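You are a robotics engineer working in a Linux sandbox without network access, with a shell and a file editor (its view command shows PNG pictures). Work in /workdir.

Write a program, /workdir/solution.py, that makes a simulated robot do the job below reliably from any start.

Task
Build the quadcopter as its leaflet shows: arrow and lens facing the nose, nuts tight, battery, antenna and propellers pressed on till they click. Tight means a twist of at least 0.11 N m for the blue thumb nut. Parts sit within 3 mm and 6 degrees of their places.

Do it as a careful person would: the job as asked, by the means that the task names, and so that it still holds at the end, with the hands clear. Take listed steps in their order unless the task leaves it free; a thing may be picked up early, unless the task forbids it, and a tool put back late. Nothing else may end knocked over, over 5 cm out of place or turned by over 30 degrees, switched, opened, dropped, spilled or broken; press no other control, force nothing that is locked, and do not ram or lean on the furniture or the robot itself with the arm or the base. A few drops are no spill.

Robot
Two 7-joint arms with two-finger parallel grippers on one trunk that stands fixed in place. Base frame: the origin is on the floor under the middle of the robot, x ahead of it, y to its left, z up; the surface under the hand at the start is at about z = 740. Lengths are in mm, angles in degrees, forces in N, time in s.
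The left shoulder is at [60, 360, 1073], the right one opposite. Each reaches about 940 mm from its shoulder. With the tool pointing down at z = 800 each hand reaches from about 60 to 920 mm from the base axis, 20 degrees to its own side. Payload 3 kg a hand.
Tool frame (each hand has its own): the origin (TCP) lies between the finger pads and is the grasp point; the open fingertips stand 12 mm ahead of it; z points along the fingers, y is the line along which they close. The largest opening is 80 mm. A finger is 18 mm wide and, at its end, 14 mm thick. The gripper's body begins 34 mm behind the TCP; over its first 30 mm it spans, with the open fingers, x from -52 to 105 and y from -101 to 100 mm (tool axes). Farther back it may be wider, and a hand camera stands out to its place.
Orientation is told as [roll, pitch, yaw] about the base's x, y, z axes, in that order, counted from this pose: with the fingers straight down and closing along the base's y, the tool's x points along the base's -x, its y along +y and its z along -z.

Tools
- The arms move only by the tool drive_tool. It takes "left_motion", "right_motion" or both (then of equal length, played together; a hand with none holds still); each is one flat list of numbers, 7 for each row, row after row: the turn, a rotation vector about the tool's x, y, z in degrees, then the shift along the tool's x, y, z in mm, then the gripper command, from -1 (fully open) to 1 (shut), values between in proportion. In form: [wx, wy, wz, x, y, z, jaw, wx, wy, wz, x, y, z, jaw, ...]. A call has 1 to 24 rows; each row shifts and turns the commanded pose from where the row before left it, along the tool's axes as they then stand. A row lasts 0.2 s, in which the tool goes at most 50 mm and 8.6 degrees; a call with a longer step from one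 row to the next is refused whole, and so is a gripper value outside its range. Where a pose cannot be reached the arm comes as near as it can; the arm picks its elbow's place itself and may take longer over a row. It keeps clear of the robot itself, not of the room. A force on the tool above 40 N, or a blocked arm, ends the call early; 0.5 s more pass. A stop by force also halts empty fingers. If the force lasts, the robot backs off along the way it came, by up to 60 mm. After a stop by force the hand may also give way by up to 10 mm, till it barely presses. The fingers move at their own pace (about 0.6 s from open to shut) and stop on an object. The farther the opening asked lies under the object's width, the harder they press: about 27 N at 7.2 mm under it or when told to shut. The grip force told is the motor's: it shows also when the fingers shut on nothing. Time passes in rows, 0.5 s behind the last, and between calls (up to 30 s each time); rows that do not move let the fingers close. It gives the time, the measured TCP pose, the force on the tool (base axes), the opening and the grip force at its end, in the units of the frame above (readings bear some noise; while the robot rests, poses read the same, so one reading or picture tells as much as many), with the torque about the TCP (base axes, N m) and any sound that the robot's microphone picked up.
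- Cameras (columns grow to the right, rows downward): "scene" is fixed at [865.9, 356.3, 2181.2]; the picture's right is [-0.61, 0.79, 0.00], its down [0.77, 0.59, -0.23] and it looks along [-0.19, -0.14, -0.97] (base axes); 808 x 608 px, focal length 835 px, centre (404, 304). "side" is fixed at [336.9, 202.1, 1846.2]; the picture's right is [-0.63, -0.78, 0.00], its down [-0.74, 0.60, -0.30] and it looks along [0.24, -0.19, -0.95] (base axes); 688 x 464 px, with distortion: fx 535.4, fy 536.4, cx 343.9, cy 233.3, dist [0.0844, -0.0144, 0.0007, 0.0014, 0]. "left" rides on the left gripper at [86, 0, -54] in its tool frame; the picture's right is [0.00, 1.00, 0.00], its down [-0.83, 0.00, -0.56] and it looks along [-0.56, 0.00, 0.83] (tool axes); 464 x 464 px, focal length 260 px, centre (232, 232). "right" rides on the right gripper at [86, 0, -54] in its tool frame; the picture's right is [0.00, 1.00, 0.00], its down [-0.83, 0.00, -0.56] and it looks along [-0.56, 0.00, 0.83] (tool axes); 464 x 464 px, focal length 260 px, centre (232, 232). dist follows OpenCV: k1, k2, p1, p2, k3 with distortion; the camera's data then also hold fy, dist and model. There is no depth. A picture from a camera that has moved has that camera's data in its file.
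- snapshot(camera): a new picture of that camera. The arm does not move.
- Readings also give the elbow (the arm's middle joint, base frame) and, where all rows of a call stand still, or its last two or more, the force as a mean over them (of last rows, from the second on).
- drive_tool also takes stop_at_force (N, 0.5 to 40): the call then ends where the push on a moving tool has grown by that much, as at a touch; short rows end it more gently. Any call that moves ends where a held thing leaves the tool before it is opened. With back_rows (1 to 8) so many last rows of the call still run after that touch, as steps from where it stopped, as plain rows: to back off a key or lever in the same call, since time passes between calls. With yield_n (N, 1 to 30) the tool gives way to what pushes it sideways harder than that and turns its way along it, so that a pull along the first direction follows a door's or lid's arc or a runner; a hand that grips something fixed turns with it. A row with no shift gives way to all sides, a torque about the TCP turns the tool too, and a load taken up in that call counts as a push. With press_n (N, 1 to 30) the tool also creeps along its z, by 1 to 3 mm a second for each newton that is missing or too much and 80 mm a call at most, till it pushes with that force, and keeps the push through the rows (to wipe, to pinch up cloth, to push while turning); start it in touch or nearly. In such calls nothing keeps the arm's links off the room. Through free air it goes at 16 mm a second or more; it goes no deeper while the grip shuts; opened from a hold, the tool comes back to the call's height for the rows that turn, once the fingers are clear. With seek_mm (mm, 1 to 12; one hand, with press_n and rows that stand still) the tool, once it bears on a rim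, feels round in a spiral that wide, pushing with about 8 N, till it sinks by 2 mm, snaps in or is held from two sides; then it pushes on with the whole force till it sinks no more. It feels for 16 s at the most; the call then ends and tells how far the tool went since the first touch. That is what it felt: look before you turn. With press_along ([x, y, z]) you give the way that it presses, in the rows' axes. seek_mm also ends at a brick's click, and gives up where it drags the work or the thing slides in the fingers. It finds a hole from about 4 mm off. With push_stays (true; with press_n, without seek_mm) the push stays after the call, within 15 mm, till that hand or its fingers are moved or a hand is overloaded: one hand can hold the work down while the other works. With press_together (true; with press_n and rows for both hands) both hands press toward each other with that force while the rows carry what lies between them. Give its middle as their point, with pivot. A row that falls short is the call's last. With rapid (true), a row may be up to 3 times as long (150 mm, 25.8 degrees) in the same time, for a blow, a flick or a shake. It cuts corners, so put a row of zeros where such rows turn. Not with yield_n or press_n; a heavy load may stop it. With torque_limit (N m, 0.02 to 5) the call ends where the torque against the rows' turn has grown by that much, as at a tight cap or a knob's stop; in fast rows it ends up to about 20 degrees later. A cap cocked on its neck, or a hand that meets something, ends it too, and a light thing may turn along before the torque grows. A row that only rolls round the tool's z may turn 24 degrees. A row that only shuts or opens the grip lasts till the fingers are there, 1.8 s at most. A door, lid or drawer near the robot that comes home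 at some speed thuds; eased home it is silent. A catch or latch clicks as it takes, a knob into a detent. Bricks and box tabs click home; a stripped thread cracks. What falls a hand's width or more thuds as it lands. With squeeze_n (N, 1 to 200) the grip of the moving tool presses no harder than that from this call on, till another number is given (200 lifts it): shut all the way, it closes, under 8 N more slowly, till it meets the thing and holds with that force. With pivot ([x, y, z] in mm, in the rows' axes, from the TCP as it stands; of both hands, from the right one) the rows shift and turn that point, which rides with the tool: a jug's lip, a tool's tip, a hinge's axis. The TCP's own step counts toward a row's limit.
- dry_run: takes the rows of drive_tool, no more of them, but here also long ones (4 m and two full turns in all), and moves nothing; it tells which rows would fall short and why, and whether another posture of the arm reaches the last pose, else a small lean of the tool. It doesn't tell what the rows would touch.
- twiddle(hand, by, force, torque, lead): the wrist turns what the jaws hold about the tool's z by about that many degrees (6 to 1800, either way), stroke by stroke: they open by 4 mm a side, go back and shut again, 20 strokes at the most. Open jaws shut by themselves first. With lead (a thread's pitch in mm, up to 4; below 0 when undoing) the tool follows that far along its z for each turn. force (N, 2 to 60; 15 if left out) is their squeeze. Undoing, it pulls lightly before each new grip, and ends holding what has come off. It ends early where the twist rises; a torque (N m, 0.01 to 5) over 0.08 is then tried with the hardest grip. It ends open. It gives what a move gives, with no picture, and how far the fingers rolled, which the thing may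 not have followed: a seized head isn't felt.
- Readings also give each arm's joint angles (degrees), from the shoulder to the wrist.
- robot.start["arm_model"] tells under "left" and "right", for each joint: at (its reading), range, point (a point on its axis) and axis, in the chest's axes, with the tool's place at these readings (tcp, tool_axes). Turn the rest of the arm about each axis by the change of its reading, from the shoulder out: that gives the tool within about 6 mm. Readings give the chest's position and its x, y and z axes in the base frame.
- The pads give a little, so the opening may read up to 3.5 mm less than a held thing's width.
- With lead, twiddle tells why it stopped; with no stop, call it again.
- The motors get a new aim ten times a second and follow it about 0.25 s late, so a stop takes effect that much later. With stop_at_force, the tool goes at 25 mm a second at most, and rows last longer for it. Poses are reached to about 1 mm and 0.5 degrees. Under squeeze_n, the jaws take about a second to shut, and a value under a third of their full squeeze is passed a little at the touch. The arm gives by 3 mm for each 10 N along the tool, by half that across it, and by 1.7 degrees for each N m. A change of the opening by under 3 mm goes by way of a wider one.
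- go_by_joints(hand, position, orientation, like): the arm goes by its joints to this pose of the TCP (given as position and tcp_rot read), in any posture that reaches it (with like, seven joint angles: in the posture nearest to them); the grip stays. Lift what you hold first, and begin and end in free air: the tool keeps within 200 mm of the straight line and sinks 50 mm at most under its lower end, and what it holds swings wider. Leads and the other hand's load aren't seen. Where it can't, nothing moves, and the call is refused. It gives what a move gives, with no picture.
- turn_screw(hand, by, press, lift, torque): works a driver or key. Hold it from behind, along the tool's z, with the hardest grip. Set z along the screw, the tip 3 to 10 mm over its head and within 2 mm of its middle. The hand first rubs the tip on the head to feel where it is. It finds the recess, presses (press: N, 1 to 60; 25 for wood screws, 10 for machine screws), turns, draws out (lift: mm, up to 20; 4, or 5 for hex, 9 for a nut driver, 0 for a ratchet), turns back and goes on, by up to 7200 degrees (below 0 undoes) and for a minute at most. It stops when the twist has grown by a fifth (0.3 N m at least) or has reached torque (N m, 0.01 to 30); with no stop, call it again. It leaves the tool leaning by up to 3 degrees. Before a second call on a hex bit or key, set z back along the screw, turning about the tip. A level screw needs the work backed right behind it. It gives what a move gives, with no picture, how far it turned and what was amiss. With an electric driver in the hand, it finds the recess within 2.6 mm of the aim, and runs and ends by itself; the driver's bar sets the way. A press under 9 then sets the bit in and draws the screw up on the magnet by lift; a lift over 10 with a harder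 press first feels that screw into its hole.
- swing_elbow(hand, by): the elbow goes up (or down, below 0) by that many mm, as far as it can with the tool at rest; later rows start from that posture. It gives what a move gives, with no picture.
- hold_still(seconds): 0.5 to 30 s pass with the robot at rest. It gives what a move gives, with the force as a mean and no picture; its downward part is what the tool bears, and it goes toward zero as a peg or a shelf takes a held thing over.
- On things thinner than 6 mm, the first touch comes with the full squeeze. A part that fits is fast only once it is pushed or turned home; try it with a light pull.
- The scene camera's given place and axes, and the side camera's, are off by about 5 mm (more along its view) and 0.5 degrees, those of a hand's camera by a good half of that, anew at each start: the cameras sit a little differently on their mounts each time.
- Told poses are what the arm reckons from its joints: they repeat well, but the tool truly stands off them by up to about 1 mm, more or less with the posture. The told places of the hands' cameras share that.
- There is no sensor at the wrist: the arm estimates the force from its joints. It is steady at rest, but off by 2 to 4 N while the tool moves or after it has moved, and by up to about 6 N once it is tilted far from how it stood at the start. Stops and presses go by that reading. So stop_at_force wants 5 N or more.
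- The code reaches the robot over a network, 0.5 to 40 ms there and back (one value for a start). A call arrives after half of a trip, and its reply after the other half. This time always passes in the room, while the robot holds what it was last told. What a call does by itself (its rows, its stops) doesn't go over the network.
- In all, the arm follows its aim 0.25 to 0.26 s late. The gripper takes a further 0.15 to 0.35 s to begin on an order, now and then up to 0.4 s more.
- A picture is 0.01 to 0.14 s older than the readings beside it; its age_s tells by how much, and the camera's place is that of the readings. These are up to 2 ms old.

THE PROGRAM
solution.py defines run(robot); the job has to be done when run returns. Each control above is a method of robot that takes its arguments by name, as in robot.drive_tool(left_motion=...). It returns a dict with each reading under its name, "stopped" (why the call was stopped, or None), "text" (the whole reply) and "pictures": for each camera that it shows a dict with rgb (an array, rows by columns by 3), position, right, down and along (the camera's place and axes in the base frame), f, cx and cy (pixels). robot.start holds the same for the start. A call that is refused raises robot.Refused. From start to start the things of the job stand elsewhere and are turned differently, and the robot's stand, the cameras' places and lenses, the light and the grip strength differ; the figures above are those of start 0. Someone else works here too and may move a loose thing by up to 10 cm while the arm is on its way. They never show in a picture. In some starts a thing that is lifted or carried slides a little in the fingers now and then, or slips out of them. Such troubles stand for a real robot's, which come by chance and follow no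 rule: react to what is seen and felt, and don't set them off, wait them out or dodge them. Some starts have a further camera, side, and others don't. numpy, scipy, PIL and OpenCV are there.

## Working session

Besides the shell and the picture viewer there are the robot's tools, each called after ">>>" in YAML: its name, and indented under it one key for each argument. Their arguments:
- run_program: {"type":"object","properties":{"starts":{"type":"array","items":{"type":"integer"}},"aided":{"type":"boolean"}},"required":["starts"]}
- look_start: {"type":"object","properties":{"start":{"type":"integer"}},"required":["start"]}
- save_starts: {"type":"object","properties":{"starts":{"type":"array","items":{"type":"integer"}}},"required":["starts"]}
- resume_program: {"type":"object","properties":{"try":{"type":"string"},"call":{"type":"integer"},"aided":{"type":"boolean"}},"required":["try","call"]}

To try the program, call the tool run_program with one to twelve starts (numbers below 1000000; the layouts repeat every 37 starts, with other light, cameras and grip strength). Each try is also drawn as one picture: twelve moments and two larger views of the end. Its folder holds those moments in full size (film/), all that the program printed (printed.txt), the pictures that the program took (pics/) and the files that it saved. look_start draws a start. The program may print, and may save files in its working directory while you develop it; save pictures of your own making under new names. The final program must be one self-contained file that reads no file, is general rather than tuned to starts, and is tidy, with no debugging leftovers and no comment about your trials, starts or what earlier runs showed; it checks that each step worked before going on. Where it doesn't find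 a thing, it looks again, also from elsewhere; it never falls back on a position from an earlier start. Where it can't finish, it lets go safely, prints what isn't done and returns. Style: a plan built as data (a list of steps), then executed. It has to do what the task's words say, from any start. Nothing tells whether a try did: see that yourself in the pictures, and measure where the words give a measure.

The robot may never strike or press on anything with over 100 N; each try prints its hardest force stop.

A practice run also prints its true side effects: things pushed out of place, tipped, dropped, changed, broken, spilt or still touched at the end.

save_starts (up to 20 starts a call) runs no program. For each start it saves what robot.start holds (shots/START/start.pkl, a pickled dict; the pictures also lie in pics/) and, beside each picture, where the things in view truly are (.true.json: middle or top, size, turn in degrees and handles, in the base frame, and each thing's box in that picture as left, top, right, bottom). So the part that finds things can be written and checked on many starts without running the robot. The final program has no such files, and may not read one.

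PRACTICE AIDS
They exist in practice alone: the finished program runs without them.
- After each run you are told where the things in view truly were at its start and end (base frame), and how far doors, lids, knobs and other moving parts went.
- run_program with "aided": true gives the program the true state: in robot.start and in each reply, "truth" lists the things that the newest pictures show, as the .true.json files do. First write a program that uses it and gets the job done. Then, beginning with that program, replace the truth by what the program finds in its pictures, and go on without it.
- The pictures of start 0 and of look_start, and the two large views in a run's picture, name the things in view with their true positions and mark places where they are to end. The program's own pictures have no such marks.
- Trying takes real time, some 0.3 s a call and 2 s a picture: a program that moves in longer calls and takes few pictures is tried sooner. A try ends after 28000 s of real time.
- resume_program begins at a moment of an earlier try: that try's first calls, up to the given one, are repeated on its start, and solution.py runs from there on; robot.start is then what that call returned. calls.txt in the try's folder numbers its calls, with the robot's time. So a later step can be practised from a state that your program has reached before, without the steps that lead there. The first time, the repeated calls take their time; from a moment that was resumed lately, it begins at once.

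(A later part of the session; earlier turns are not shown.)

```bash
cd /workdir && cat src/f_kit.py src/e_hand.py
```

```text
# ---------------------------------------------------------------- the kinds of parts and the plan

class Kind:
    """A kind of part. It looks the same after a turn by `period`; a grip is (x, y, z, yaw, width).

    It is put on with one of its `grips`; the `spare` ones only serve to fetch it from an awkward place."""

    def __init__(self, name, count, solids, period, grips, spare, entry=0.0, holes=((0, 0),), play=(0.35, 0.35, 0.2, 0.3, 0.3, 0.6)):
        self.name, self.count, self.solids, self.period, self.entry = name, count, solids, period, entry
        self.grips, self.spare, self.holes = grips, spare, np.c_[np.array(holes), np.zeros(len(holes))]
        self.shape, self.play = Shape(solids), np.array(play)
        self.pattern = pattern(self.shape)
        top = from_above(self.shape, 1.5)[0]
        self.top = top[np.isfinite(top[..., 2])]
        self.radius = np.linalg.norm(self.top[:, :2], axis=1).max()
        self.twins = [flat(0, 0, 0, yaw) for yaw in range(0, 360, period)]
        self.upright, self.rest, self.toppled = self, np.eye(4), []

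    def may_lie(self, rest, grips, spare):
        """Adds a kind for such a part that has toppled into the pose `rest`; its grips serve to stand it up."""
        kind = Kind(self.name, 0, [(apply(rest, points), colour) for points, colour in self.solids], 360, grips, spare)
        kind.upright, kind.rest = self, rest
        self.toppled.append(kind)

    def fit(self, T, views, slack, *more, **options):
        return fit(self.shape, T, views, (*slack[:5], 0.01 if self.period == ROUND else slack[5]), *more, **options)


def all_round(x, z, width):
    return [(x, 0, z, yaw, width) for yaw in range(0, 180, 30)]


ROUND = 20
ARM_GRIPS = [(-5, 0, 14.3, 0, 14.5)], [(-48, 0, 14.3, 0, 16), (-28, 0, 14.3, 0, 16), *all_round(MOTOR, 26, 28)]
ARM_HOLES, ARM_PLAY = [(22 - ARM, 0), (46 - ARM, 0)], (0.3, 0.25, 0.2, 0.4, 0.3, 1.3)
PROPELLER_GRIPS = [(0, 0, 13.8, 0, 15.8)], []
KINDS = {kind.name: kind for kind in (
    Kind('frame', 1, frame_solids(), 360, [(POCKET, 0, 17.5, 0, 28.5)], all_round(STUD, 30, 5) + all_round(-STUD, 30, 5)),
    Kind('red arm', 2, arm_solids(RED), 360, *ARM_GRIPS, 8, ARM_HOLES, ARM_PLAY),
    Kind('silver arm', 2, arm_solids(SILVER), 360, *ARM_GRIPS, 8, ARM_HOLES, ARM_PLAY),
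    Kind('canopy', 1, canopy_solids(), 180, [(0, 0, 14.5, 0, 44)],
         [(46, 0, 14.5, 0, 26), (-46, 0, 14.5, 0, 26), (0, 0, 28, 90, 65)], 32, [(STUD, 0), (-STUD, 0)]),
    Kind('power board', 1, board_solids(), 180, [(0, 0, 14, 0, 52.8)],
         [(42, 0, 14, 0, 24.8), (-42, 0, 14, 0, 24.8), (0, 12, 21.5, 90, 27.2), (0, -12, 21.5, 90, 27.2)], 40, [(STUD, 0), (-STUD, 0)]),
    Kind('battery', 1, battery_solids(), 180, [(0, 0, 19.5, 0, 30)], [(0, 0, 16, 90, 58)], 5, rect(58, 30)),
    Kind('orange propeller', 2, propeller_solids(ORANGE, 1), 180, *PROPELLER_GRIPS, 9, play=(0.2, 0.2, 0.3, 0.7, 0.7, 15)),
    Kind('green propeller', 2, propeller_solids(MINT, -1), 180, *PROPELLER_GRIPS, 9, play=(0.2, 0.2, 0.3, 0.7, 0.7, 15)),
    Kind('flight controller', 1, controller_solids(), 360, [(0, 0, 14, 0, 34.3)], [(0, 0, 14, 90, 34.3)], 9, rect(24, 24)),
    Kind('antenna', 1, antenna_solids(), ROUND, [(0, 0, 25, 0, 11.8)], [(0, 0, 48, 0, 15.7)], 8.5, play=(0.2, 0.2, 0.3, 1, 1, 0.01)),
    Kind('nut', 2, nut_solids(), ROUND, [(0, 0, 18.5, 0, 18.3)], [(0, 0, 14, 0, 18.3)], 17, play=(0.15, 0.15, 1.5, 0.3, 0.3, 0.01)),
    Kind('camera', 1, camera_solids(), 360, [(0, 0, 23, 0, 21.7)], [(3.7, 0, 24, 90, 29)], 8.5, rect(22, 22), (0.35, 0.35, 0.4, 1, 1, 1.5)))}
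KINDS['antenna'].may_lie(pose((-28, 0, 6.3), (0, 88, 0)), [(22, 0, 14, 0, 15.7)], [(-14, 0, 14, 0, 12.6)])

Step = collections.namedtuple('Step', 'action name kind base seat', defaults=(None,) * 3)
CORNERS = (('front right', 'red', 'orange', -45), ('front left', 'silver', 'green', 45),
           ('rear left', 'red', 'orange', 135), ('rear right', 'silver', 'green', -135))
PLAN = [  # the leaflet's steps: what to do, with which part and of what kind, and its seat on an earlier part
    Step('explore', 'bench'),
    Step('lay_out', 'frame', 'frame'),
    *[Step('lay', f'{corner} arm', f'{motor} arm', 'frame', flat(0, 0, 0, yaw) @ flat(ARM, 0, 0)) for corner, motor, _, yaw in CORNERS],
    Step('lay', 'power board', 'power board', 'frame', flat(0, 0, 12)),
    Step('lay', 'flight controller', 'flight controller', 'power board', flat(0, 0, 8)),
    Step('lay', 'camera', 'camera', 'frame', flat(POCKET, 0, 3.7)),
    Step('lay', 'canopy', 'canopy', 'frame', flat(0, 0, 20)),
    Step('screw', 'front nut', 'nut', 'frame', flat(STUD, 0, 34.9)),
    Step('screw', 'rear nut', 'nut', 'frame', flat(-STUD, 0, 34.9)),
    *[Step('tighten', f'{end} nut') for end in ('rear', 'front') * 2],
    Step('click', 'battery', 'battery', 'canopy', flat(0, 0, 14.9)),
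    Step('click', 'antenna', 'antenna', 'frame', flat(POST, 0, 11.8)),
    *[Step('click', f'{corner} propeller', f'{blade} propeller', f'{corner} arm', flat(MOTOR, 0, 32, 90)) for corner, _, blade, _ in CORNERS],
    Step('inspect', 'quadcopter')]


class Part:
    """A part at pose T, with the tool's poses on it that have failed; once built in, it belongs at `seat` on its `base`."""

    def __init__(self, kind, T):
        self.kind, self.T, self.failed, self.fallen, self.base, self.seat = kind, T, [], False, None, None

    @property
    def thing(self):
        return self.kind.shape, self.T

    @property
    def misfit(self):
        return offset_of(inv(self.base.T @ self.seat) @ self.T)

    def failures(self, on_part):
        return sum(np.abs(offset_of(inv(other) @ on_part)).max() < 12 for other in self.failed)


def fit_together(parts, views, around=(), reaches=(7, 4, 2.5, 1.5)):
    """Fits the frame, which comes first, and the parts that sit on it with some play; gives each part's edge supports."""
    prior, drawn = levelled(parts[0].T), None
    for reach in reaches:
        if drawn is None or np.abs(offset_of(inv(drawn) @ parts[0].T)).max() > 1.5:
            drawn = parts[0].T
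            outlines = [(index, Outline(part.kind.shape, part.T, view, [*(p.thing for p in parts if p is not part), *around], 350))
                        for index, part in enumerate(parts) for view in views]
            outlines = [(index, outline) for index, outline in outlines if len(outline.points) > 5]
        matches = [outline.match(parts[index].T, reach) for index, outline in outlines]
        for tolerance in (reach, reach / 2, reach / 2):
            blocks = [(-offset_of(inv(prior) @ parts[0].T), {0: np.eye(6)}, (6, 6, 0.7, 0.2, 0.2, 6))]
            for index, part in enumerate(parts[1:], 1):
                own = adjoint(pose(-part.kind.holes.mean(0)))
                carried = own @ adjoint(inv(part.T) @ part.base.T)
                blocks.append((-own @ part.misfit, {index: own, parts.index(part.base): -carried}, part.kind.play))
            for (index, outline), found in zip(outlines, matches):
                miss, slopes = outline.equations(parts[index].T, found, tolerance)
                blocks.append((miss, {index: slopes[:, :6]}, np.ones(len(miss))))
            A = np.vstack([np.hstack([slopes.get(index, np.zeros((len(miss), 6))) for index in range(len(parts))])
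                           / np.array(spread)[:, None] for miss, slopes, spread in blocks])
            b = np.concatenate([miss / spread for miss, _, spread in blocks])
            for part, step in zip(parts, np.linalg.solve(A.T @ A, A.T @ b).reshape(-1, 6)):
                part.T = part.T @ pose(step[:3], step[3:])
    return [np.concatenate([[], *(outline.support(part.T) for index, outline in outlines if parts[index] is part)]) for part in parts]


def whole_drone():
    """The finished drone as one kind, in the frame's axes."""
    placed = {'frame': Part(KINDS['frame'], np.eye(4))}
    for step in PLAN:
        if step.base:
            placed[step.name] = Part(KINDS[step.kind], placed[step.base].T @ step.seat)
    return merged(placed.values(), np.eye(4))


def merged(parts, T):
    """The parts as one kind, in the axes of pose T."""
    solids = [(apply(inv(T) @ part.T, points), colour) for part in parts for points, colour in part.kind.solids]
    return Kind('drone', 1, solids, 360, [], [])


DRONE = whole_drone()


# ---------------------------------------------------------------- a hand with its camera

DOWN = pose(rot=(0, 180, 0))
FINGER = Shape(finger_solids())


class Setback(Exception):
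    """A step did not go as planned."""


class Blocked(Setback):
    """A hand or its load has met something that was not known to be there."""


def tool(x, y, z, yaw=0.0, pitch=0.0, roll=0.0):
    """A pose of the tool: pointing down and turned by yaw, then leaning about its own y and x."""
    return flat(x, y, z, yaw) @ DOWN @ pose(rot=(0, pitch, 0)) @ pose(rot=(roll, 0, 0))


def backed(T, by):
    return T @ pose((0, 0, -by))


def raised(T, by):
    return shifted(T, (0, 0, by))


class Hand:
    def __init__(self, robot, name):
        self.robot, self.name = robot, name
        model = robot.start['arm_model'][name]
        self.shoulder = np.array(robot.start['chest position']) + model['point'][0]
        self.side = np.sign(self.shoulder[1])
        self.parking, self.heard = tool(345, 500 * self.side, TABLE + 380), []
        self.read(robot.start)
        self.aim, self.opening = self.tcp, 80.0
        self.held, self.in_hand, self.grip_width, self.grip_outline, self.balks = None, None, 0.0, None, 0
        self.camera = Camera(inv(self.tcp) @ told_pose(robot.start['pictures'][name]))

    def read(self, reply):
        turn = Rotation.from_euler('xyz', reply[self.name + '_tcp_rot'], degrees=True).as_rotvec(degrees=True)
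        self.tcp = pose(reply[self.name + '_position'], turn) @ DOWN
        self.width = reply[self.name + '_gripper_width']
        self.force = np.array(reply[self.name + '_contact_force'], float)
        self.reply = reply
        self.heard += [line for line in reply.get('text', '').splitlines() if line.startswith('heard')]

    def bearing(self, p):
        return np.degrees(np.arctan2(p[1] - self.shoulder[1], p[0] - self.shoulder[0]))

    def spin(self, T):
        """How far the wrist is turned from the middle of its range at pose T."""
        return wrap(yaw_of(T @ DOWN) - self.bearing(T[:3, 3]) + 45 * self.side)

    def stretch(self, T):
        """The least distance from the shoulder to the wrist at pose T."""
        x, y, z = apply(inv(backed(T, 207)), self.shoulder)
        return np.hypot(np.hypot(x, y) - 88, z)

    def forearm(self, poses):
        """For each pose, points on the underside of the wrist and the forearm, with the elbow up."""
        axis = poses[:, :3, 2]
        flange = poses[:, :3, 3] - 207 * axis
        wrist = flange + 88 * unit(np.cross(axis, np.cross((self.shoulder - flange) * (1, 1, 0), axis)))
        back, distance = unit(self.shoulder - wrist), np.linalg.norm(self.shoulder - wrist, axis=1, keepdims=True)
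        left = unit(np.cross(back, (0, 0, 1)))
        rise = np.arccos(np.clip((393 ** 2 + distance ** 2 - 327 ** 2) / (2 * 393 * distance), -1, 1))
        along = np.cos(rise) * back + np.sin(rise) * np.cross(left, back)
        return wrist[:, None] + FOREARM_POINTS @ np.stack([along, -self.side * left, np.cross(left, along)], 1)

    def reaches(self, T):
        x, y, _ = backed(T, 207)[:3, 3]
        return abs(self.spin(T)) < 170 and 200 < self.stretch(T) < 710 and x > 180 - 0.6 * min(self.side * y, 0) and self.leans_well(T)

    def leans_well(self, T):
        """Whether the tool does not point far back at the shoulder."""
        return T[:3, 2] @ unit((self.shoulder - T[:3, 3]) * (1, 1, 0)) < (0.55 if T[2, 2] < -0.7 else -0.5)

    def path(self, a, b, step=45.0):
        """Poses on the way from a to b, turning the way round that the wrist allows."""
        yaws = [self.spin(T) + self.bearing(T[:3, 3]) - 45 * self.side for T in (a, b)]
        leans = [rotvec(flat(0, 0, 0, -yaw) @ T @ DOWN) for yaw, T in zip(yaws, (a, b))]
        turn = abs(yaws[1] - yaws[0]) + np.linalg.norm(leans[1] - leans[0])
        n = int(np.ceil(max(np.linalg.norm(b[:3, 3] - a[:3, 3]) / step, turn / 8.2, 1)))
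        return [flat(*(a[:3, 3] + s * (b[:3, 3] - a[:3, 3])), yaws[0] + s * (yaws[1] - yaws[0]))
                @ pose(rot=leans[0] + s * (leans[1] - leans[0])) @ DOWN for s in np.arange(1, n + 1) / n]

    def rows(self, poses):
        steps = [inv(a) @ b for a, b in zip([self.aim] + poses, poses)]
        return [float(v) for step in steps for v in (*rotvec(step), *step[:3, 3], 1 - self.opening / 40)]

    def halted(self, goal):
        """Whether the last call was stopped, or fell short of the goal."""
        return bool(self.reply['stopped'] or 'is now the measured' in self.reply['text']
                    or f'{self.name} hand out of reach' in self.reply['text'] and np.abs(offset_of(inv(goal) @ self.tcp)).max() > 5)

    def drive(self, poses, **options):
        """Runs through the poses; gives False where the robot stopped before the last."""
        for first in range(0, len(poses), 24):
            batch = poses[first:first + 24]
            self.read(self.robot.drive_tool(**{self.name + '_motion': self.rows(batch)}, **options))
            if "on the row's line" in self.reply['text']:
                way = unit(batch[-1][:3, 3] - self.aim[:3, 3])
                self.aim = min(batch, key=lambda T: np.linalg.norm(T[:3, 3] - self.tcp[:3, 3]))
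                self.aim = shifted(self.aim, way * (way @ (self.tcp - self.aim)[:3, 3]))
                return False
            if self.halted(batch[-1]):
                self.aim = self.tcp
                return False
            self.aim = batch[-1]
        return True

    def poses(self, goals, step=45.0):
        return [T for a, b in zip([self.aim, *goals], goals) for T in self.path(a, b, step)]

    def go(self, *goals, step=45.0, still=1, **options):
        poses = self.poses(goals, step)
        return self.drive(poses + poses[-1:] * still, **options)

    def roll(self, angle, step=22.0, **options):
        """Turns the tool about its own z."""
        turns = np.linspace(0, angle, int(abs(angle) / step) + 2)[1:]
        return self.drive([self.aim @ flat(0, 0, 0, turn) for turn in turns], **options)

    def unwind(self):
        """Takes the arm by its joints to its parking place, in about the posture that it had at the start."""
        if self.tcp[2, 3] < TABLE + 220:
            self.go(raised(self.tcp, TABLE + 220 - self.tcp[2, 3]), stop_at_force=10)
        if self.tcp[2, 3] > TABLE + 120:
            self.read(self.robot.go_by_joints(hand=self.name, position=self.parking[:3, 3].tolist(), orientation=[0, 0, 0],
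                                              like=list(self.robot.start[self.name + '_joint angles'])))
            self.aim = self.tcp

    def set_jaws(self, opening, **options):
        self.opening = float(np.clip(opening, 0, 80))
        self.drive([self.aim] * 3, **options)

    def look(self):
        picture = self.robot.snapshot(camera=self.name)['pictures'][self.name]
        self.aim = self.tcp
        fingers = [(FINGER, self.tcp @ flat(0, 0, 0, a) @ pose((0, self.width / 2, 0))) for a in (0, 180)]
        return View(picture, self.camera, self.tcp, fingers)


def box_points(xs, ys, z, spacing):
    sides = [np.linspace(a, b, int(np.ceil((b - a) / spacing)) + 1) for a, b in (xs, ys)]
    return grid(*sides, z).reshape(-1, 3)


FINGER_POINTS = np.vstack([box_points((-5.5, 5.5), (0, 14), 12.5, 4), box_points((-9, 9), (0, 14), 9, 4.5),
                           box_points((-10, 10), (19, 19), -9, 4), box_points((-11, 11), (26, 26), -20, 4)])
BODY_POINTS = np.vstack([box_points((-20, 20), (-101, 101), -35, 9), box_points((-52, -27), (-16, 16), -47, 9),
                         box_points((74, 110), (-13, 13), -51, 9), box_points((28, 74), (0, 0), -72, 9),
                         box_points((-32, 32), (-103, 103), -62, 16), box_points((-32, 32), (-103, 103), -100, 32),
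                         *[np.c_[circle(r), np.full(20, z)] for r, z in ((50, -110), (58, -160), (64, -220), (64, -280))]])
FOREARM_POINTS = np.vstack([box_points((-44, -44), (-55, 130), -20, 20), box_points((-20, 100), (-55, 130), -46, 20),
                            box_points((130, 280), (-55, 95), -46, 30)])


def finger_points(opening):
    one = FINGER_POINTS + (0, opening / 2, 0)
    return np.vstack([one, one * (1, -1, 1)])
```

```bash
cd /workdir && cat exp/dev.py exp/drop.py exp/e3.py exp/e8.py; cat tmp/t43.py; cat tmp/rep.py; cat build.py
```

```text
import pickle, os, json, time, traceback
np.set_printoptions(suppress=True,precision=2,linewidth=220)
CFG=json.load(open('/workdir/exp/cfg.json'))
LOG={'calls':0,'t':0,'f':None}
def note(*a):
    def f(x):
        if isinstance(x,(float,np.floating)): return f'{x:.2f}'
        if isinstance(x,tuple): return '('+' '.join(map(f,x))+')'
        return ' '.join(str(x).split())
    if LOG['f'] is None: LOG['f']=open('log.txt','a')
    print(f"[{LOG['calls']} {LOG['t']:.0f}s]",*map(f,a),file=LOG['f'],flush=True)
def sounds(hand):
    return [l for l in hand.reply['text'].split('\n') if not l.startswith(('left','right','chest','time','stopped'))]
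class Counted:
    def __init__(s,robot,start): s.r=robot; s.start=start; s.Refused=robot.Refused
    def __getattr__(s,n):
        def call(**k):
            if LOG['calls']>CFG.get('cap',1050): raise RuntimeError('CAP')
            r=getattr(s.r,n)(**k); LOG['calls']+=1; LOG['t']=r.get('time',LOG['t']); return r
        return call
def save(job,name):
    b=job.bench
    st=dict(calls=LOG['calls'],furn=b.furniture.heights,loose=[(p.kind.name+'*'*(p.kind is not p.kind.upright),p.T) for p in b.loose],built=[(n,p.kind.name,p.T) for n,p in b.built.items()],site=job.site,
      hands=[dict(tcp=h.tcp,aim=h.aim,opening=h.opening,width=h.width,force=h.force,reply={k:v for k,v in h.reply.items() if k!='pictures'},in_hand=h.in_hand,grip_width=h.grip_width,outline=h.held and {k:v for k,v in h.grip_outline.__dict__.items() if k!='view'},held=b.loose.index(h.held) if h.held else None,cam=(h.camera.nominal,h.camera.error,h.camera.gains)) for h in job.hands],start=job.hands[0].robot.start)
    st['start']={k:({c:{kk:vv for kk,vv in p.items() if kk!='rgb'} for c,p in v.items()} if k=='pictures' else v) for k,v in st['start'].items()}
    pickle.dump(st,open(f'state_{LOG["calls"]}.pkl','wb')); note('SAVED',name)
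def load(robot,path):
    st=pickle.load(open(path,'rb')); LOG['calls']=st['calls']
    job=Job(Counted(robot,st['start'])); b=job.bench
    b.furniture=Relief(st['furn']); b.loose=[Part(KINDS[k[:-1]].toppled[0] if '*' in k else KINDS[k],T) for k,T in st['loose']]; b.built={n:Part(KINDS[k],pose(T[:3,3],rotvec(T))) for n,k,T in st['built']}; job.site=st['site']
    for s in PLAN:
        if s.base and s.name in b.built:
            p=b.built[s.name]; p.base=b.built[s.base]; p.seat=min((s.seat@t for t in p.kind.twins),key=lambda S:abs(yaw_of(inv(p.base.T@S)@p.T)))
    job.surveys=1
    for h,d in zip(job.hands,st['hands']):
        h.camera.nominal,h.camera.error,h.camera.gains=d.pop('cam'); i=d.pop('held'); o=d.pop('outline',None); h.grip_outline=Outline.__new__(Outline); h.grip_outline.__dict__.update(o or {}); h.__dict__.update(d); h.held=None if i is None else b.loose[i]
    return job
_look=Hand.look
def _rec(self):
    v=_look(self)
    pickle.dump(dict(call=LOG['calls'],h=self.name,img=v.image.astype(np.uint8),f=v.focal,c=v.centre,tcp=v.tcp,w=self.width,cam=(self.camera.nominal,self.camera.error,self.camera.gains),
        held=self.held and (self.held.kind.name,self.in_hand)),open('views.pkl','ab'))
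    return v
Hand.look=_rec
def brief(hand):
    return ' | '.join(l for l in hand.reply['text'].split('\n') if not l.startswith(('left_','right_','chest','time')))
def tru(robot,cam,*names):
    r=robot.snapshot(camera=cam); t=r.get('truth') or []
    t=t['things'] if isinstance(t,dict) else t
    return [(x['name'],x.get('centre'),x.get('yaw')) for x in t if any(n in x['name'] for n in names)]
def allowed(hand):
    return [l for l in hand.reply['text'].split('\n') if 'allow' in l]
def verdict(job):
    r=job.hands[0].robot.snapshot(camera='scene'); t=r.get('truth')
    if not t: return
    t=t['things'] if isinstance(t,dict) else t
    f=[x for x in t if 'frame' in x['name']][0]; F=flat(*f['centre'][:2],740,f['yaw']-90)@pose((-2,0,0)); out=[]
    want={'red motor':[(-45,74.5,20,0,360),(135,74.5,20,0,360)],'silver motor':[(45,74.5,20,0,360),(-135,74.5,20,0,360)],'board':[(0,0,20,90,180)],'controller':[(0,0,24,90,360)],'camera':[(0,74.7,18,90,360)],'canopy':[(0,0,30,90,180)],
      'orange prop':[(-45,120,37,0,1),(135,120,37,0,1)],'green prop':[(45,120,37,0,1),(-135,120,37,0,1)],'nut':[(0,44,41,0,1),(180,44,41,0,1)],'battery':[(0,0,48,90,180)],'antenna':[(180,71,40.5,0,1)]}
    for k,places in want.items():
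        got=[x for x in t if k in x['name']]
        for a,rad,z,yaw,per in places:
            if not got: out.append(k+':unseen'); continue
            p=apply(F@flat(0,0,0,a),(rad,0,z)); x=min(got,key=lambda x:np.linalg.norm(x['centre']-p)); d=x['centre']-p; e=wrap(x['yaw']-yaw_of(F)-a-yaw,per)
            if np.linalg.norm(d[:2])>(4.5 if 'prop' in k else 2.6) or abs(d[2])>1.1 or abs(e)>4.1 or x.get('tilt',0)>3: out.append(f'{k}:{d.round(1)} {e:.0f} tilt {x.get("tilt")}')
    note('VERDICT',out); print('VERDICT',out)


# practice only: opens the fingers in the middle of some carries, to try the recovery
_take,_drive=Handler.take,Hand.drive
DROP={'rng':None,'n':0}
def take(self,part,grasp):
    _take(self,part,grasp); h=grasp.hand
    if DROP['rng'] is None: DROP['rng']=np.random.default_rng(int(abs(h.robot.start['left_position'][0]*977))+CFG.get('seed',0))
    h.drop=DROP['rng'].random()<CFG.get('drop',0) and DROP['n']<CFG.get('most',4) and not part.fallen and part.kind.name!='frame'
def drive(self,poses,**o):
    if self.held and getattr(self,'drop',0) and len(poses)>6 and np.linalg.norm((poses[-1]-self.aim)[:2,3])>60:
        self.drop=False; DROP['n']+=1; k=int(DROP['rng'].integers(2,min(len(poses)-3,14)))
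        w=self.grip_width+10; rows=self.rows(poses[:k+3])
        for i in range(k,k+3): rows[7*i+6]=float(1-min(w,80)/40)
        self.read(self.robot.drive_tool(**{self.name+'_motion':rows})); self.aim=self.tcp; self.opening=min(w,80)
        note('SETBACK injected',self.held.kind.name,self.tcp[:3,3],self.heard[-1:]); self.go(self.aim,still=3)
        r=self.robot.snapshot(camera='scene'); t=r.get('truth') or []; t=t['things'] if isinstance(t,dict) else t
        key=self.held.kind.name.replace(' arm',' motor')
        note('SETBACK truth',[(x['centre'],x.get('tilt')) for x in t if key in x['name']])
        raise Blocked('dropped on purpose')
    return _drive(self,poses,**o)
Handler.take,Hand.drive=take,drive


T0=time.time()
class DevJob(Job):
    def attempt(self,action,*a):
        note('STEP',*([a[0].action,a[0].name] if a else ['withdraw']),f'(cpu {time.process_time():.0f} wall {time.time()-T0:.0f})')
        ok=Job.attempt(self,action,*a)
        if a and a[0].action=='explore': note([(p.kind.name,p.T[:2,3].round()) for p in self.bench.loose],[offset_of(h.camera.error) for h in self.hands])
        save(self,a[0].name if a else 'end'); return ok
def run(robot):
    cfg=json.load(open('/workdir/exp/cfg.json'))
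    if 'state' in cfg: job=load(robot,'/workdir/runs/'+cfg['state']); job.__class__=DevJob
    else: job=DevJob(Counted(robot,robot.start))
    try:
        plan=PLAN[cfg.get('first',0):cfg.get('last',99)+1]
        if cfg.get('nopark'):
            for s in plan: job.attempt(getattr(job,s.action),s)
        else:
            left=job.execute(plan); print('LEFT' if left else 'DONE',[s.name for s in left][:1]); note('LEFT' if left else 'DONE',[s.name for s in left][:1]); verdict(job)
    except Exception: note(traceback.format_exc()); print(traceback.format_exc()[-400:]); save(job,'error')


T0=time.time()
def run(robot):
    "explores, then shifts only the parts that have no proper grasp"
    job=Job(Counted(robot,robot.start))
    try:
        job.attempt(job.explore,PLAN[0]); save(job,'explore'); note('FOUND',len(job.bench.loose))
        frame=job.loose_part(KINDS['frame'],np.eye(4)); job.site=job.choose_site(frame)[0]
        order=[s.kind for s in PLAN]; hard=[]
        for p in list(job.bench.loose):
            if p is frame or p.kind is not p.kind.upright: continue
            room=Room(job.bench.furniture,[q for q in job.bench.loose if q is not p and order.index(q.kind.name)>order.index(p.kind.name)])
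            g=job.grasps(p,p.T,[job.site@t for t in p.kind.twins]+[job.site@flat(0,0,0,90)],room)
            if not g or g[0].cost>20: hard.append(p)
        for p in hard:
            note('STEP','shift',p.kind.name,p.T[:2,3])
            for _ in range(3):
                try:
                    job.free_hands()
                    if p not in job.bench.loose: note('SETBACK lost'); break
                    job.shift(p); note('DONE',p.kind.name); break
                except Setback as e: note('SETBACK',e)
            save(job,p.kind.name)
        note('END',time.process_time(),time.time()-T0)
    except Exception: note(traceback.format_exc()); print(traceback.format_exc()[-400:])
exec(open('/workdir/tmp/t31.py').read())
ims=[]
for run in ('040_start11','036_start11','035_start22'):
    V=list(recviews(run,0,25).values()); st=recstate(run,39)
    for v in V:
        d=st['hands'][v.h=='right']['cam']; v.camera.error,v.camera.gains=d[1:]
    m=Mosaic(V,*TABLE_TOP); k=KINDS['camera']; c=(917,-179) if '11' in run else (790,6)
    C=m.candidates(k.pattern,360,21); print([(round(a,2),T[:2,3].round(),round(yaw_of(T))) for T,a in C[:8]])
    T,a=min(C,key=lambda r:np.linalg.norm(r[0][:2,3]-c)); views=best_views(V,T[:3,3]); print(a,offset_of(T),[v.eye.round() for v in views])
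    reach=max(3,4/views[0].pixel_size(T[:3,3]))
    R=[fit(k.shape,T@flat(x,y,0,t),views,ON_TABLE,(),(reach,reach/1.5,2,1.5),150) for x,y in ((0,0),) for t in range(0,360,45)]
    print([(round(s,2),offset_of(U)[[0,1,5]].round()) for U,s in R])
    R2=[fit(k.shape,T@flat(x,y,0,t),views,ON_TABLE,(),(reach,reach/1.5,2,1.5),150) for x in (-9,0,9) for y in (-9,0,9) for t in range(0,360,45)]
    U,s=max(R2,key=lambda r:r[1]); print(s,offset_of(U))
    U=max(R,key=lambda r:r[1])[0]
    ims+=[overlay(v,[(k.shape,U)],(v.project(U[None,:3,3])[0],150),6) for v in views]
show(ims,4)
import sys,glob,re
for d in sorted(glob.glob(f'/workdir/runs/{sys.argv[1]}_start*'),key=lambda d:int(d.split('start')[1])):
    if len(sys.argv)>2 and d.split('start')[1] not in sys.argv[2:]: continue
    print('==',d.split('/')[-1]); step=''; low=0; L=open(d+'/log.txt').read().splitlines()
    print('   grip',[l.split()[-1] for l in L if '] loaded' in l][:1],'wrings',sum('] loaded' in l for l in L))
    for l in L:
        w=l.split('] ',1)[1] if '] ' in l else l
        if w.startswith('STEP'): step=w[5:].split('(')[0]; low=0
        if w.startswith('lower'): low+=1
        if w.startswith(('SETBACK','DONE','LEFT','Traceback','VERDICT')) or w.startswith('SLID') and max(abs(float(x)) for x in re.findall(r'-?[\d.]+',w))>1.5 or (w.startswith('lower') and low>1): print('  ',l.split(']')[0]+']',step,'|',w[-230:] if w.startswith('Trace') else w[:150])
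"""build.py [extra files...]: concatenates src/*.py (+ extras) into solution.py"""
import glob,sys
files=sorted(glob.glob('/workdir/src/*.py'))+sys.argv[1:]
open('/workdir/solution.py','w').write(''.join(open(f).read() for f in files))
print('built',len(files),'files')
```

```bash
cd /workdir && cat src/d_search.py; cat tmp/lib.py; cat tmp/t18.py; cat tmp/t40.py
```

```text
# ---------------------------------------------------------------- searching the table by colour

TINTS = {  # as a camera without colour cast sees them: colour, spread by shade, spread by glare, noise
    'blue mat': (MAT, 0.18, 3, 2.6), 'green mat': ((102, 130, 122), 0.18, 3, 2.6),
    'dark': ((62, 64, 68), 0.3, 22, 5), 'white': ((195, 200, 206), 0.2, 10, 7),
    'red': ((185, 58, 52), 0.2, 25, 9), 'orange': ((211, 120, 61), 0.15, 18, 9), 'yellow': ((190, 165, 80), 0.2, 15, 10),
    'green': ((62, 118, 88), 0.15, 18, 7), 'mint': ((132, 172, 143), 0.15, 12, 6), 'blue': ((62, 105, 175), 0.22, 18, 12),
    'blue in glare': ((130, 190, 245), 0.12, 12, 9)}
TINT_OF = {BLACK: 'dark', CARBON: 'dark', CELL: 'dark', SILVER: 'white', WHITE: 'white', RED: 'red', ORANGE: 'orange',
           YELLOW: 'yellow', GOLD: 'yellow', GREEN: 'green', MINT: 'mint', BLUE: 'blue'}


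def grid(xs, ys, z=0.0):
    return np.stack(np.broadcast_arrays(xs[:, None], ys[None, :], z), -1)


def balance(views):
    """Sets the gains of the views' camera so that the mat before the robot has its own colour."""
    points = grid(np.arange(330.0, 650, 8), np.arange(-250.0, 250, 8), TABLE).reshape(-1, 3)
    colours = np.vstack([view.colours(view.project(points))[view.clear(points) > 0.5] for view in views])
    views[0].camera.gains = np.array(MAT) / np.median(colours, 0)


def tints(view):
    """For each tint, how likely each pixel of the view has it; 'ground' is either mat."""
    if view.tints is None:
        image = view.smooth * view.camera.gains + 1
        chroma = np.log(image[..., ::2] / image[..., 1:2])
        level = image[..., 1]
        ground = sum(np.linalg.norm(chroma - np.log(np.array(c[::2]) / c[1]), axis=2) < 0.045
                     for c, *_ in (TINTS['blue mat'], TINTS['green mat'])) * (level > 45) * view.mask
        usual = np.median(level[ground > 0]) if ground.sum() > 500 else MAT[1]
        ground = (ground * (np.abs(np.log(level / usual)) < 0.45)).astype(np.float32)
        local = (cv2.blur(level * ground, (91, 91)) + 0.03 * usual) / (cv2.blur(ground, (91, 91)) + 0.03)
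        image *= (MAT[1] / local)[..., None]
        likely = {}
        for name, (colour, shade, glare, noise) in TINTS.items():
            root = np.linalg.inv(np.linalg.cholesky(np.outer(colour, colour) * shade ** 2 + glare ** 2 + noise ** 2 * np.eye(3)))
            likely[name] = np.exp(-0.5 * (((image - colour) @ root.T) ** 2).sum(2)) * np.linalg.det(root)
        total = sum(likely.values()) + 2e-6
        likely['ground'] = likely.pop('blue mat') + likely.pop('green mat')
        likely['blue'] += likely.pop('blue in glare')
        view.tints = {name: (value / total).astype(np.float32) for name, value in likely.items()}
    return view.tints


def from_above(shape, cell, margin=0.0):
    """A grid over the shape, with the height of its top (nan beside it) and the solid that is there."""
    xs, ys = (np.arange(np.floor((shape.low[k] - margin) / cell), (shape.high[k] + margin) / cell + 1) * cell for k in (0, 1))
    points, eye = grid(xs, ys), np.array([0, 0, 1e5])
    rays = unit(points.reshape(-1, 3) - eye)
    depth, which, _ = map(np.concatenate, zip(*[shape.cast(eye, some) for some in np.array_split(rays, len(rays) // 4000 + 1)]))
    points[..., 2] = np.where(which >= 0, eye[2] + depth * rays[:, 2], np.nan).reshape(points.shape[:2])
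    return points, which.reshape(points.shape[:2])


def pattern(shape):
    """What a shape looks like from above: for each tint some points of its top, and a ring of ground round it."""
    points, which = from_above(shape, 1.0, 10)
    names = np.array([TINT_OF.get(tuple(colour), '') for colour in shape.colours] + [''])[which]
    outside = cv2.distanceTransform((which < 0).astype(np.uint8), cv2.DIST_L2, 5)
    groups = {name: points[cv2.distanceTransform((names == name).astype(np.uint8), cv2.DIST_L2, 5) > 1.9]
              for name in sorted(set(TINT_OF.values()))}
    groups['ground'] = np.nan_to_num(points[np.abs(outside - 6) < 0.6])
    random = np.random.default_rng(0)
    return {name: random.permutation(group)[:int(2 * len(group) ** 0.45)] for name, group in groups.items() if len(group) > 8}


class Mosaic:
    """The tints of several views laid over a patch of the table, at any height."""
    CELL, RIM = 2.5, 64

    def __init__(self, views, low, high):
        self.views, self.layers = views, {}
        self.xs, self.ys = (np.arange(low[k] - self.RIM * self.CELL, high[k] + self.RIM * self.CELL, self.CELL) for k in (0, 1))

    def layer(self, name, z):
        level = 6 * round(z / 6)
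        if level not in self.layers:
            points = grid(self.xs, self.ys, TABLE + level)
            sums, weight = dict.fromkeys(tints(self.views[0]), 0.003), 0.01
            for view in self.views:
                pixels = view.project(points).astype(np.float32)
                share = cv2.remap(view.mask, pixels, None, cv2.INTER_LINEAR)
                share *= 1e11 / ((points - view.eye) ** 2).sum(2) ** 2
                weight = weight + share
                for tint, likely in tints(view).items():
                    sums[tint] = sums[tint] + share * cv2.remap(likely, pixels, None, cv2.INTER_LINEAR)
            self.layers[level] = {tint: total / weight for tint, total in sums.items()}
        return self.layers[level][name]

    def candidates(self, groups, period, count):
        """The poses on the table at which a pattern agrees best with the tints, and how well, from 0 to 1."""
        span = max(np.linalg.norm(points[:, :2], axis=1).max() for points in groups.values())
        yaws = np.linspace(0, period, int(np.radians(period) * max(span / 5, 4)) + 1, endpoint=False)
        rim, size = self.RIM, (len(self.xs) - 2 * self.RIM, len(self.ys) - 2 * self.RIM)
        best, best_yaw = np.full(size, -9, np.float32), np.zeros(size)
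        weights = np.array([len(points) for points in groups.values()]) ** 0.5
        ring = (self.layer('ground', 0) + 1 - self.layer(max(groups.keys() - {'ground'}, key=lambda n: len(groups[n])), 6)) / 2
        for yaw in yaws:
            score = np.zeros(size, np.float32)
            for weight, (name, points) in zip(weights / weights.sum(), groups.items()):
                total = np.zeros(size, np.float32)
                for (i, j), z in zip(np.rint(turned(points[:, :2], yaw) / self.CELL).astype(int) + rim, points[:, 2]):
                    total += (ring if name == 'ground' else self.layer(name, z))[i:i + size[0], j:j + size[1]]
                score += np.float32(weight) * np.log(total / len(points) + 0.03)
            best_yaw[score > best] = yaw
            best = np.maximum(best, score)
        peaks = np.argwhere(best >= cv2.dilate(best, np.ones((7, 7), np.uint8)))
        peaks = peaks[np.argsort(-best[tuple(peaks.T)])[:count]]
        return [(flat(self.xs[i + rim], self.ys[j + rim], TABLE, best_yaw[i, j]), float(np.exp(best[i, j]))) for i, j in peaks]


# ---------------------------------------------------------------- how high things stand on the table

def stereo(a, b):
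    """Points on all but the bare mats, from two views of which b lies to the right of a."""
    across = unit(b.eye - a.eye)
    along = unit(a.T[:3, 2] - across * (a.T[:3, 2] @ across))
    pixels = grid(np.arange(float(a.size[1])), np.arange(-96.0, a.size[0]))[..., 1::-1]
    rays = np.dstack([(pixels - a.centre) / a.focal, np.ones(pixels.shape[:2])]) @ np.array([across, np.cross(along, across), along])
    images = [sample(view.image, view.project(view.eye + 100 * rays)) for view in (a, b)]
    matcher = cv2.StereoSGBM_create(16, 80, 5, P1=300, P2=2400, disp12MaxDiff=1, uniquenessRatio=8, speckleWindowSize=40,
                                    speckleRange=1, mode=cv2.STEREO_SGBM_MODE_HH)
    shift = matcher.compute(*[np.clip(image * 110 / image.mean(), 0, 255).astype(np.uint8) for image in images]) / 16
    grey = cv2.GaussianBlur(images[0].mean(2), (0, 0), 1)
    sure = (shift > 16) & (cv2.blur(np.abs(np.gradient(grey, axis=1)), (3, 3)) > 0.012 * grey.mean())
    points = a.eye + rays[sure] * (a.focal[0] * np.linalg.norm(b.eye - a.eye) / shift[sure])[:, None]
    return points[(a.clear(points) * b.clear(points) > 0.5) & (sample(tints(a)['ground'], a.project(points)) < 0.5)]


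class Relief:
    """A map of heights over the table."""
    CELL, LOW, SIZE = 2.5, np.array([100.0, -850.0]), (440, 680)
    WAYS_OUT = np.c_[np.vstack([circle(r, n=8) for r in (3, 6, 10, 16, 28)]), np.zeros(40)]

    def __init__(self, heights=None):
        self.heights = np.zeros(self.SIZE, np.float32) if heights is None else heights.astype(np.float32)

    def cells(self, points):
        return tuple(np.clip(np.rint((points[..., :2] - self.LOW) / self.CELL).astype(int), 0, np.array(self.SIZE) - 1).T)

    def add(self, points):
        np.maximum.at(self.heights, self.cells(points), points[:, 2] - TABLE)
        return self

    def grown(self, by):
        return Relief(cv2.dilate(self.heights, disc(by)))

    def distances(self):
        """How far each cell is from the nearest that is not bare."""
        return Relief(cv2.distanceTransform((self.heights == 0).astype(np.uint8), cv2.DIST_L2, 5) * self.CELL)

    def at(self, points):
        return self.heights[self.cells(points)].T

    def depth(self, points):
        """How far each point would have to go, up or sideways, to come clear."""
        depth = np.maximum(self.at(points) + TABLE - points[..., 2], 0)
        aside = points[depth > 0][:, None] + self.WAYS_OUT
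        ways = np.linalg.norm(self.WAYS_OUT, axis=1) + np.maximum(self.at(aside) + TABLE - aside[..., 2], 0)
        depth[depth > 0] = np.minimum(depth[depth > 0], ways.min(1))
        return depth


def disc(radius):
    return cv2.getStructuringElement(cv2.MORPH_ELLIPSE, (2 * int(round(radius / Relief.CELL)) + 1,) * 2)


def furniture(pairs, parts):
    """The relief of all that stands on the table but the parts, whose relief is given."""
    views = [view for pair in pairs for view in pair]
    points = np.vstack([stereo(*pair) for pair in pairs])
    near_parts = parts.grown(14)
    points = points[(points[:, 2] > TABLE + 14) & ((near_parts.at(points) == 0) | (points[:, 2] > TABLE + near_parts.at(points) + 25))]
    bare = [cv2.erode(tints(view)['ground'], np.ones((5, 5), np.uint8)) * view.mask for view in views]
    points = points[sum(sample(image, view.project(points)) for image, view in zip(bare, views)) < 0.9]
    tall = Relief().add(points[cKDTree(points).query(points, 12)[0][:, -1] < 9]).heights
    tall = cv2.morphologyEx(tall, cv2.MORPH_CLOSE, disc(14))
    floor = grid(*[Relief.LOW[k] + Relief.CELL * np.arange(Relief.SIZE[k]) for k in (0, 1)], TABLE)
    free = sum(sample(tints(view)['ground'] * view.mask, view.project(floor)) for view in views) > 0.9
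    covered = cv2.morphologyEx((~free & (parts.grown(5).heights == 0)).astype(np.uint8), cv2.MORPH_OPEN, disc(12))
    count, blobs = cv2.connectedComponents((tall > 0).astype(np.uint8))
    based = np.bincount(blobs.ravel(), cv2.dilate(covered, disc(30)).ravel(), count) > 0.3 * np.bincount(blobs.ravel())
    heights = np.maximum(tall * based[blobs], 20 * covered)
    tents = cv2.morphologyEx(cv2.morphologyEx(covered, cv2.MORPH_CLOSE, disc(18)), cv2.MORPH_OPEN, np.ones((52, 52), np.uint8))
    slope = np.zeros(Relief.SIZE[1])
    for row in np.flatnonzero(floor[:, 0, 0] > 450):
        slope = np.minimum(slope + 1.8 * Relief.CELL, 290) * tents[row]
        heights[row] = np.maximum(heights[row], slope)
    heights[np.flatnonzero(cv2.erode(1 - covered, disc(12)).sum(1) > 60)[-1] + 7:] = 320
    return Relief(heights)
import glob
for f in sorted(glob.glob('/workdir/src/*.py')): exec(compile(open(f).read(),f,'exec'))
exec(open('/workdir/tmp/common.py').read())
def overlay(view,items,box=None,scale=2,around=()):
    im=cv2.resize(np.clip(view.image,0,255).astype(np.uint8),None,fx=scale,fy=scale,interpolation=cv2.INTER_CUBIC)
    for shape,T in items:
        o=Outline(shape,T,view,around)
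        if not len(o.points): continue
        px=o.project(T)[0]; s=o.support(T)
        for p,q in zip(px,s): cv2.circle(im,tuple(np.round(((p+0.5)*scale-0.5)*16).astype(int).tolist()),10,(0,255,0) if q>0.5 else (255,0,255),-1,cv2.LINE_AA,4)
    if box is not None:
        c,h=box; im=cv2.getRectSubPix(im,(2*h,2*h),tuple(map(float,(np.array(c)+0.5)*scale)))
    return im
np.set_printoptions(suppress=True,precision=2,linewidth=200)
def fingers(tcp,w): return [(FINGER,tcp@flat(0,0,0,a)@pose((0,w/2,0))) for a in (0,180)]
def dbviews(run):
    cams={}; out=[]
    for d in loaddb(run):
        if 'R' not in d: continue
        tcp=np.eye(4); tcp[:3,:3]=d['R']; tcp[:3,3]=d['p']
        cam=cams.setdefault(d['h'],Camera(inv(tcp)@told_pose(d['cam'])))
        v=View(d['cam'],cam,tcp,fingers(tcp,d['w'])); v.name=d['name']; v.h=d['h']; out.append(v)
    return out
def fakecal(vs,s):
    "calibrate survey cameras on true part poses"
    tr=[(k,T) for k,T in truth(s) if k in ('frame','red arm','canopy','battery','orange propeller','silver arm')]
    shp={'frame':Shape(frame_solids()),'red arm':Shape(arm_solids(RED)),'silver arm':Shape(arm_solids(SILVER)),'canopy':Shape(canopy_solids()),'battery':Shape(battery_solids()),'orange propeller':Shape(propeller_solids(ORANGE,1))}
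    for h in ('left','right'):
        V=[v for v in vs if v.h==h]; L=[]
        for v in V:
            for k,T in tr:
                if v.clear(T[None,:3,3])[0]<0.5: continue
                own,sc=fit(shp[k],T,[v],(8,8,0.3,0.3,0.3,3),reaches=(6,4,2,1.5),limit=150)
                if sc>0.5: o=Outline(shp[k],own,v,limit=150); L.append((o,o.match(own,1.5),T))
        cam=V[0].camera; st=1/np.array([3.5]*3+[.4]*3)
        for tol in (10,5,2,1.5,1.5):
            m,J=zip(*[o.equations(T,f,tol) for o,f,T in L]); A=np.vstack([np.vstack(J)[:,6:],np.diag(st)]); b=np.concatenate([*m,-offset_of(cam.error)*st])
            d=np.linalg.solve(A.T@A,A.T@b); cam.error=cam.error@pose(d[:3],d[3:])
        print(h,offset_of(cam.error))
def recviews(run,lo=0,hi=9999):
    out={}; f=open(glob.glob(f'/workdir/runs/{run}*/views.pkl')[0],'rb')
    while True:
        try: d=pickle.load(f)
        except EOFError: return out
        if d['call']<lo: continue
        if d['call']>hi: return out
        cam=Camera(d['cam'][0]); cam.error,cam.gains=d['cam'][1:]
        v=View(dict(rgb=d['img'],f=d['f'][0],cx=d['c'][0]+.5,cy=d['c'][1]+.5),cam,d['tcp'],fingers(d['tcp'],d['w'])); v.d=d; v.h=d['h']; out[d['call']]=v
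def recstate(run,call):
    st=pickle.load(open(glob.glob(f'/workdir/runs/{run}*/state_{call}.pkl')[0],'rb')); return st
def show(ims,cols,path='/workdir/tmp/sheet.png'):
    ims=list(ims)
    while len(ims)%cols: ims.append(np.zeros_like(ims[0]))
    cv2.imwrite(path,np.vstack([np.hstack(ims[i:i+cols]) for i in range(0,len(ims),cols)])[...,::-1])
def note(*a):
    if globals().get('LOUD'): print(*a)
exec(open('tmp/lib.py').read())
import sys,types,os
START=pickle.load(open('tmp/worlds/1.pkl','rb'))[2]
def world(s):
    if os.path.exists(f'tmp/worlds/{s}.pkl'): F,L,_=pickle.load(open(f'tmp/worlds/{s}.pkl','rb'))
    else: F,L=pickle.load(open(f'tmp/world{s}.pkl','rb')); L=[(k,False,T) for k,T in L]
    job=Job(types.SimpleNamespace(start=START)); job.bench.furniture=Relief(F); job.bench.loose=[Part(KINDS[k].toppled[0] if t else KINDS[k],T) for k,t,T in L]
    return job
class Dry(Job):
    "plays the plan without a robot"
    def take(s,part,g):
        h=g.hand; G=part.T@g.on_part; part.T=part.T@g.swing; h.held,h.in_hand,h.grip_width=part,inv(G)@part.T,g.width; h.tcp=G
        h.grip_outline=types.SimpleNamespace(refer_to=lambda T:0)
        d=s.bench.room(part).depth([G,backed(G,40),backed(G,100)],g.opening).max()
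        if g.cost>12.5 or d>0: print('    take',part.kind.name,part.T[:2,3].round(),h.name,'cost %.1f depth %.1f stretch %d'%(g.cost,d,h.stretch(G)),'lean %d skew %d open %d'%(tilt_of(G@DOWN),yaw_of(g.swing),g.opening),g.swing[:2,3].round(),round(h.spin(G)))
    def push(s,part,p):
        print('    push',part.kind.name,part.T[:2,3].round(),'cost %.0f lean %d open %d'%(p.cost,tilt_of(p.start@DOWN),p.opening),p.way.round(),offset_of(inv(part.T)@p.ends[0]).round()); part.T=p.ends[0]
    def set_down(s,h,T):
        G=T@inv(h.in_hand); d=s.bench.room(h.held).depth([G],h.grip_width+9).max(); s.moves+=1
        if d>0 or not h.reaches(G) or tilt_of(G@DOWN)>40: print('    down',h.held.kind.name,T[:2,3].round(),'depth %.1f'%d,h.reaches(G),'lean %d'%tilt_of(G@DOWN),G[:3,2])
        h.held.T=T; h.held=None
    def put(s,step):
        kind, base = KINDS[step.kind], s.bench.built[step.base]; part=s.loose_part(kind, base.T @ step.seat)
        if part.kind is not kind: s.stand_up(s.fetch(part)[0])
        s.make_room(part, base.T @ step.seat); h,i=s.fetch(part,[base.T @ step.seat @ t for t in kind.twins])
        part.T=base.T@step.seat@kind.twins[i]; d=s.bench.room(part).depth([part.T@inv(h.in_hand)],h.grip_width+9).max()
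        if d>0.5: print('    put',step.name,'depth %.1f'%d)
        h.held=None; s.bench.loose.remove(part); s.bench.built[step.name]=part
for s in sys.argv[1:]:
    job=world(s); job.__class__=Dry; job.moves=0; t=time.time(); print(s,len(job.bench.loose))
    for step in PLAN:
        try:
            if step.action=='lay_out': job.lay_out(step)
            elif step.base: job.put(step)
        except Setback as e: print('    SETBACK',step.name,e); break
    print('    site',job.site[:2,3],'moves',job.moves,'cpu %.0f'%(time.time()-t),flush=True)
exec(open('/workdir/tmp/t31.py').read())
import time
job=mkjob('038_start16',74); LOUD=1
p=min([p for p in job.bench.loose if p.kind.name=='red arm'],key=lambda p:np.linalg.norm(p.T[:2,3]-(300,0)))
V=list(recviews('038_start16',86,94).values())[:3]
t=time.time(); s,T=tumbled(p.kind,Mosaic(V,np.array([380,-30])-125,np.array([380,-30])+125),job.bench.parts(p)); print(time.time()-t,s,offset_of(T))
show([overlay(v,[(p.kind.shape,T)],(v.project(T[None,:3,3])[0],230),3) for v in V],3)
p.T=T
for g in job.grasps(p,T)[:5]: print(g.cost,offset_of(g.on_part@DOWN),tilt_of(T@g.on_part@DOWN))
job.bench.loose=[p]; p.T=flat(500,-100,0)@raised(pose(rot=(90,0,0)),755); t=time.time()
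for g in job.grasps(p,p.T)[:5]: print(round(g.cost,1),g.hand.name,offset_of(g.on_part@DOWN),tilt_of(p.T@g.on_part@DOWN),g.width,offset_of(most_upright(p.kind,g.on_part)))
print(time.time()-t)
for k in KINDS.values():
  for r in ((90,0,0),(0,90,0),(180,0,0),(20,0,0),(0,15,0)):
    T=pose(rot=r); T=flat(500,-100,740,30)@raised(T,-apply(T,k.shape.points)[:,2].min()); q=Part(k,T); job.bench.loose=[q]; t=time.time(); g=job.grasps(q,T)
    print(k.name,r,*((round(g[0].cost),'lean',round(tilt_of(T@g[0].on_part@DOWN)),'w',round(g[0].width),'-> tilt',round(tilt_of(most_upright(k,g[0].on_part)))) if g else ()),'%.0fs'%(time.time()-t),end=' | ')
  print()
```

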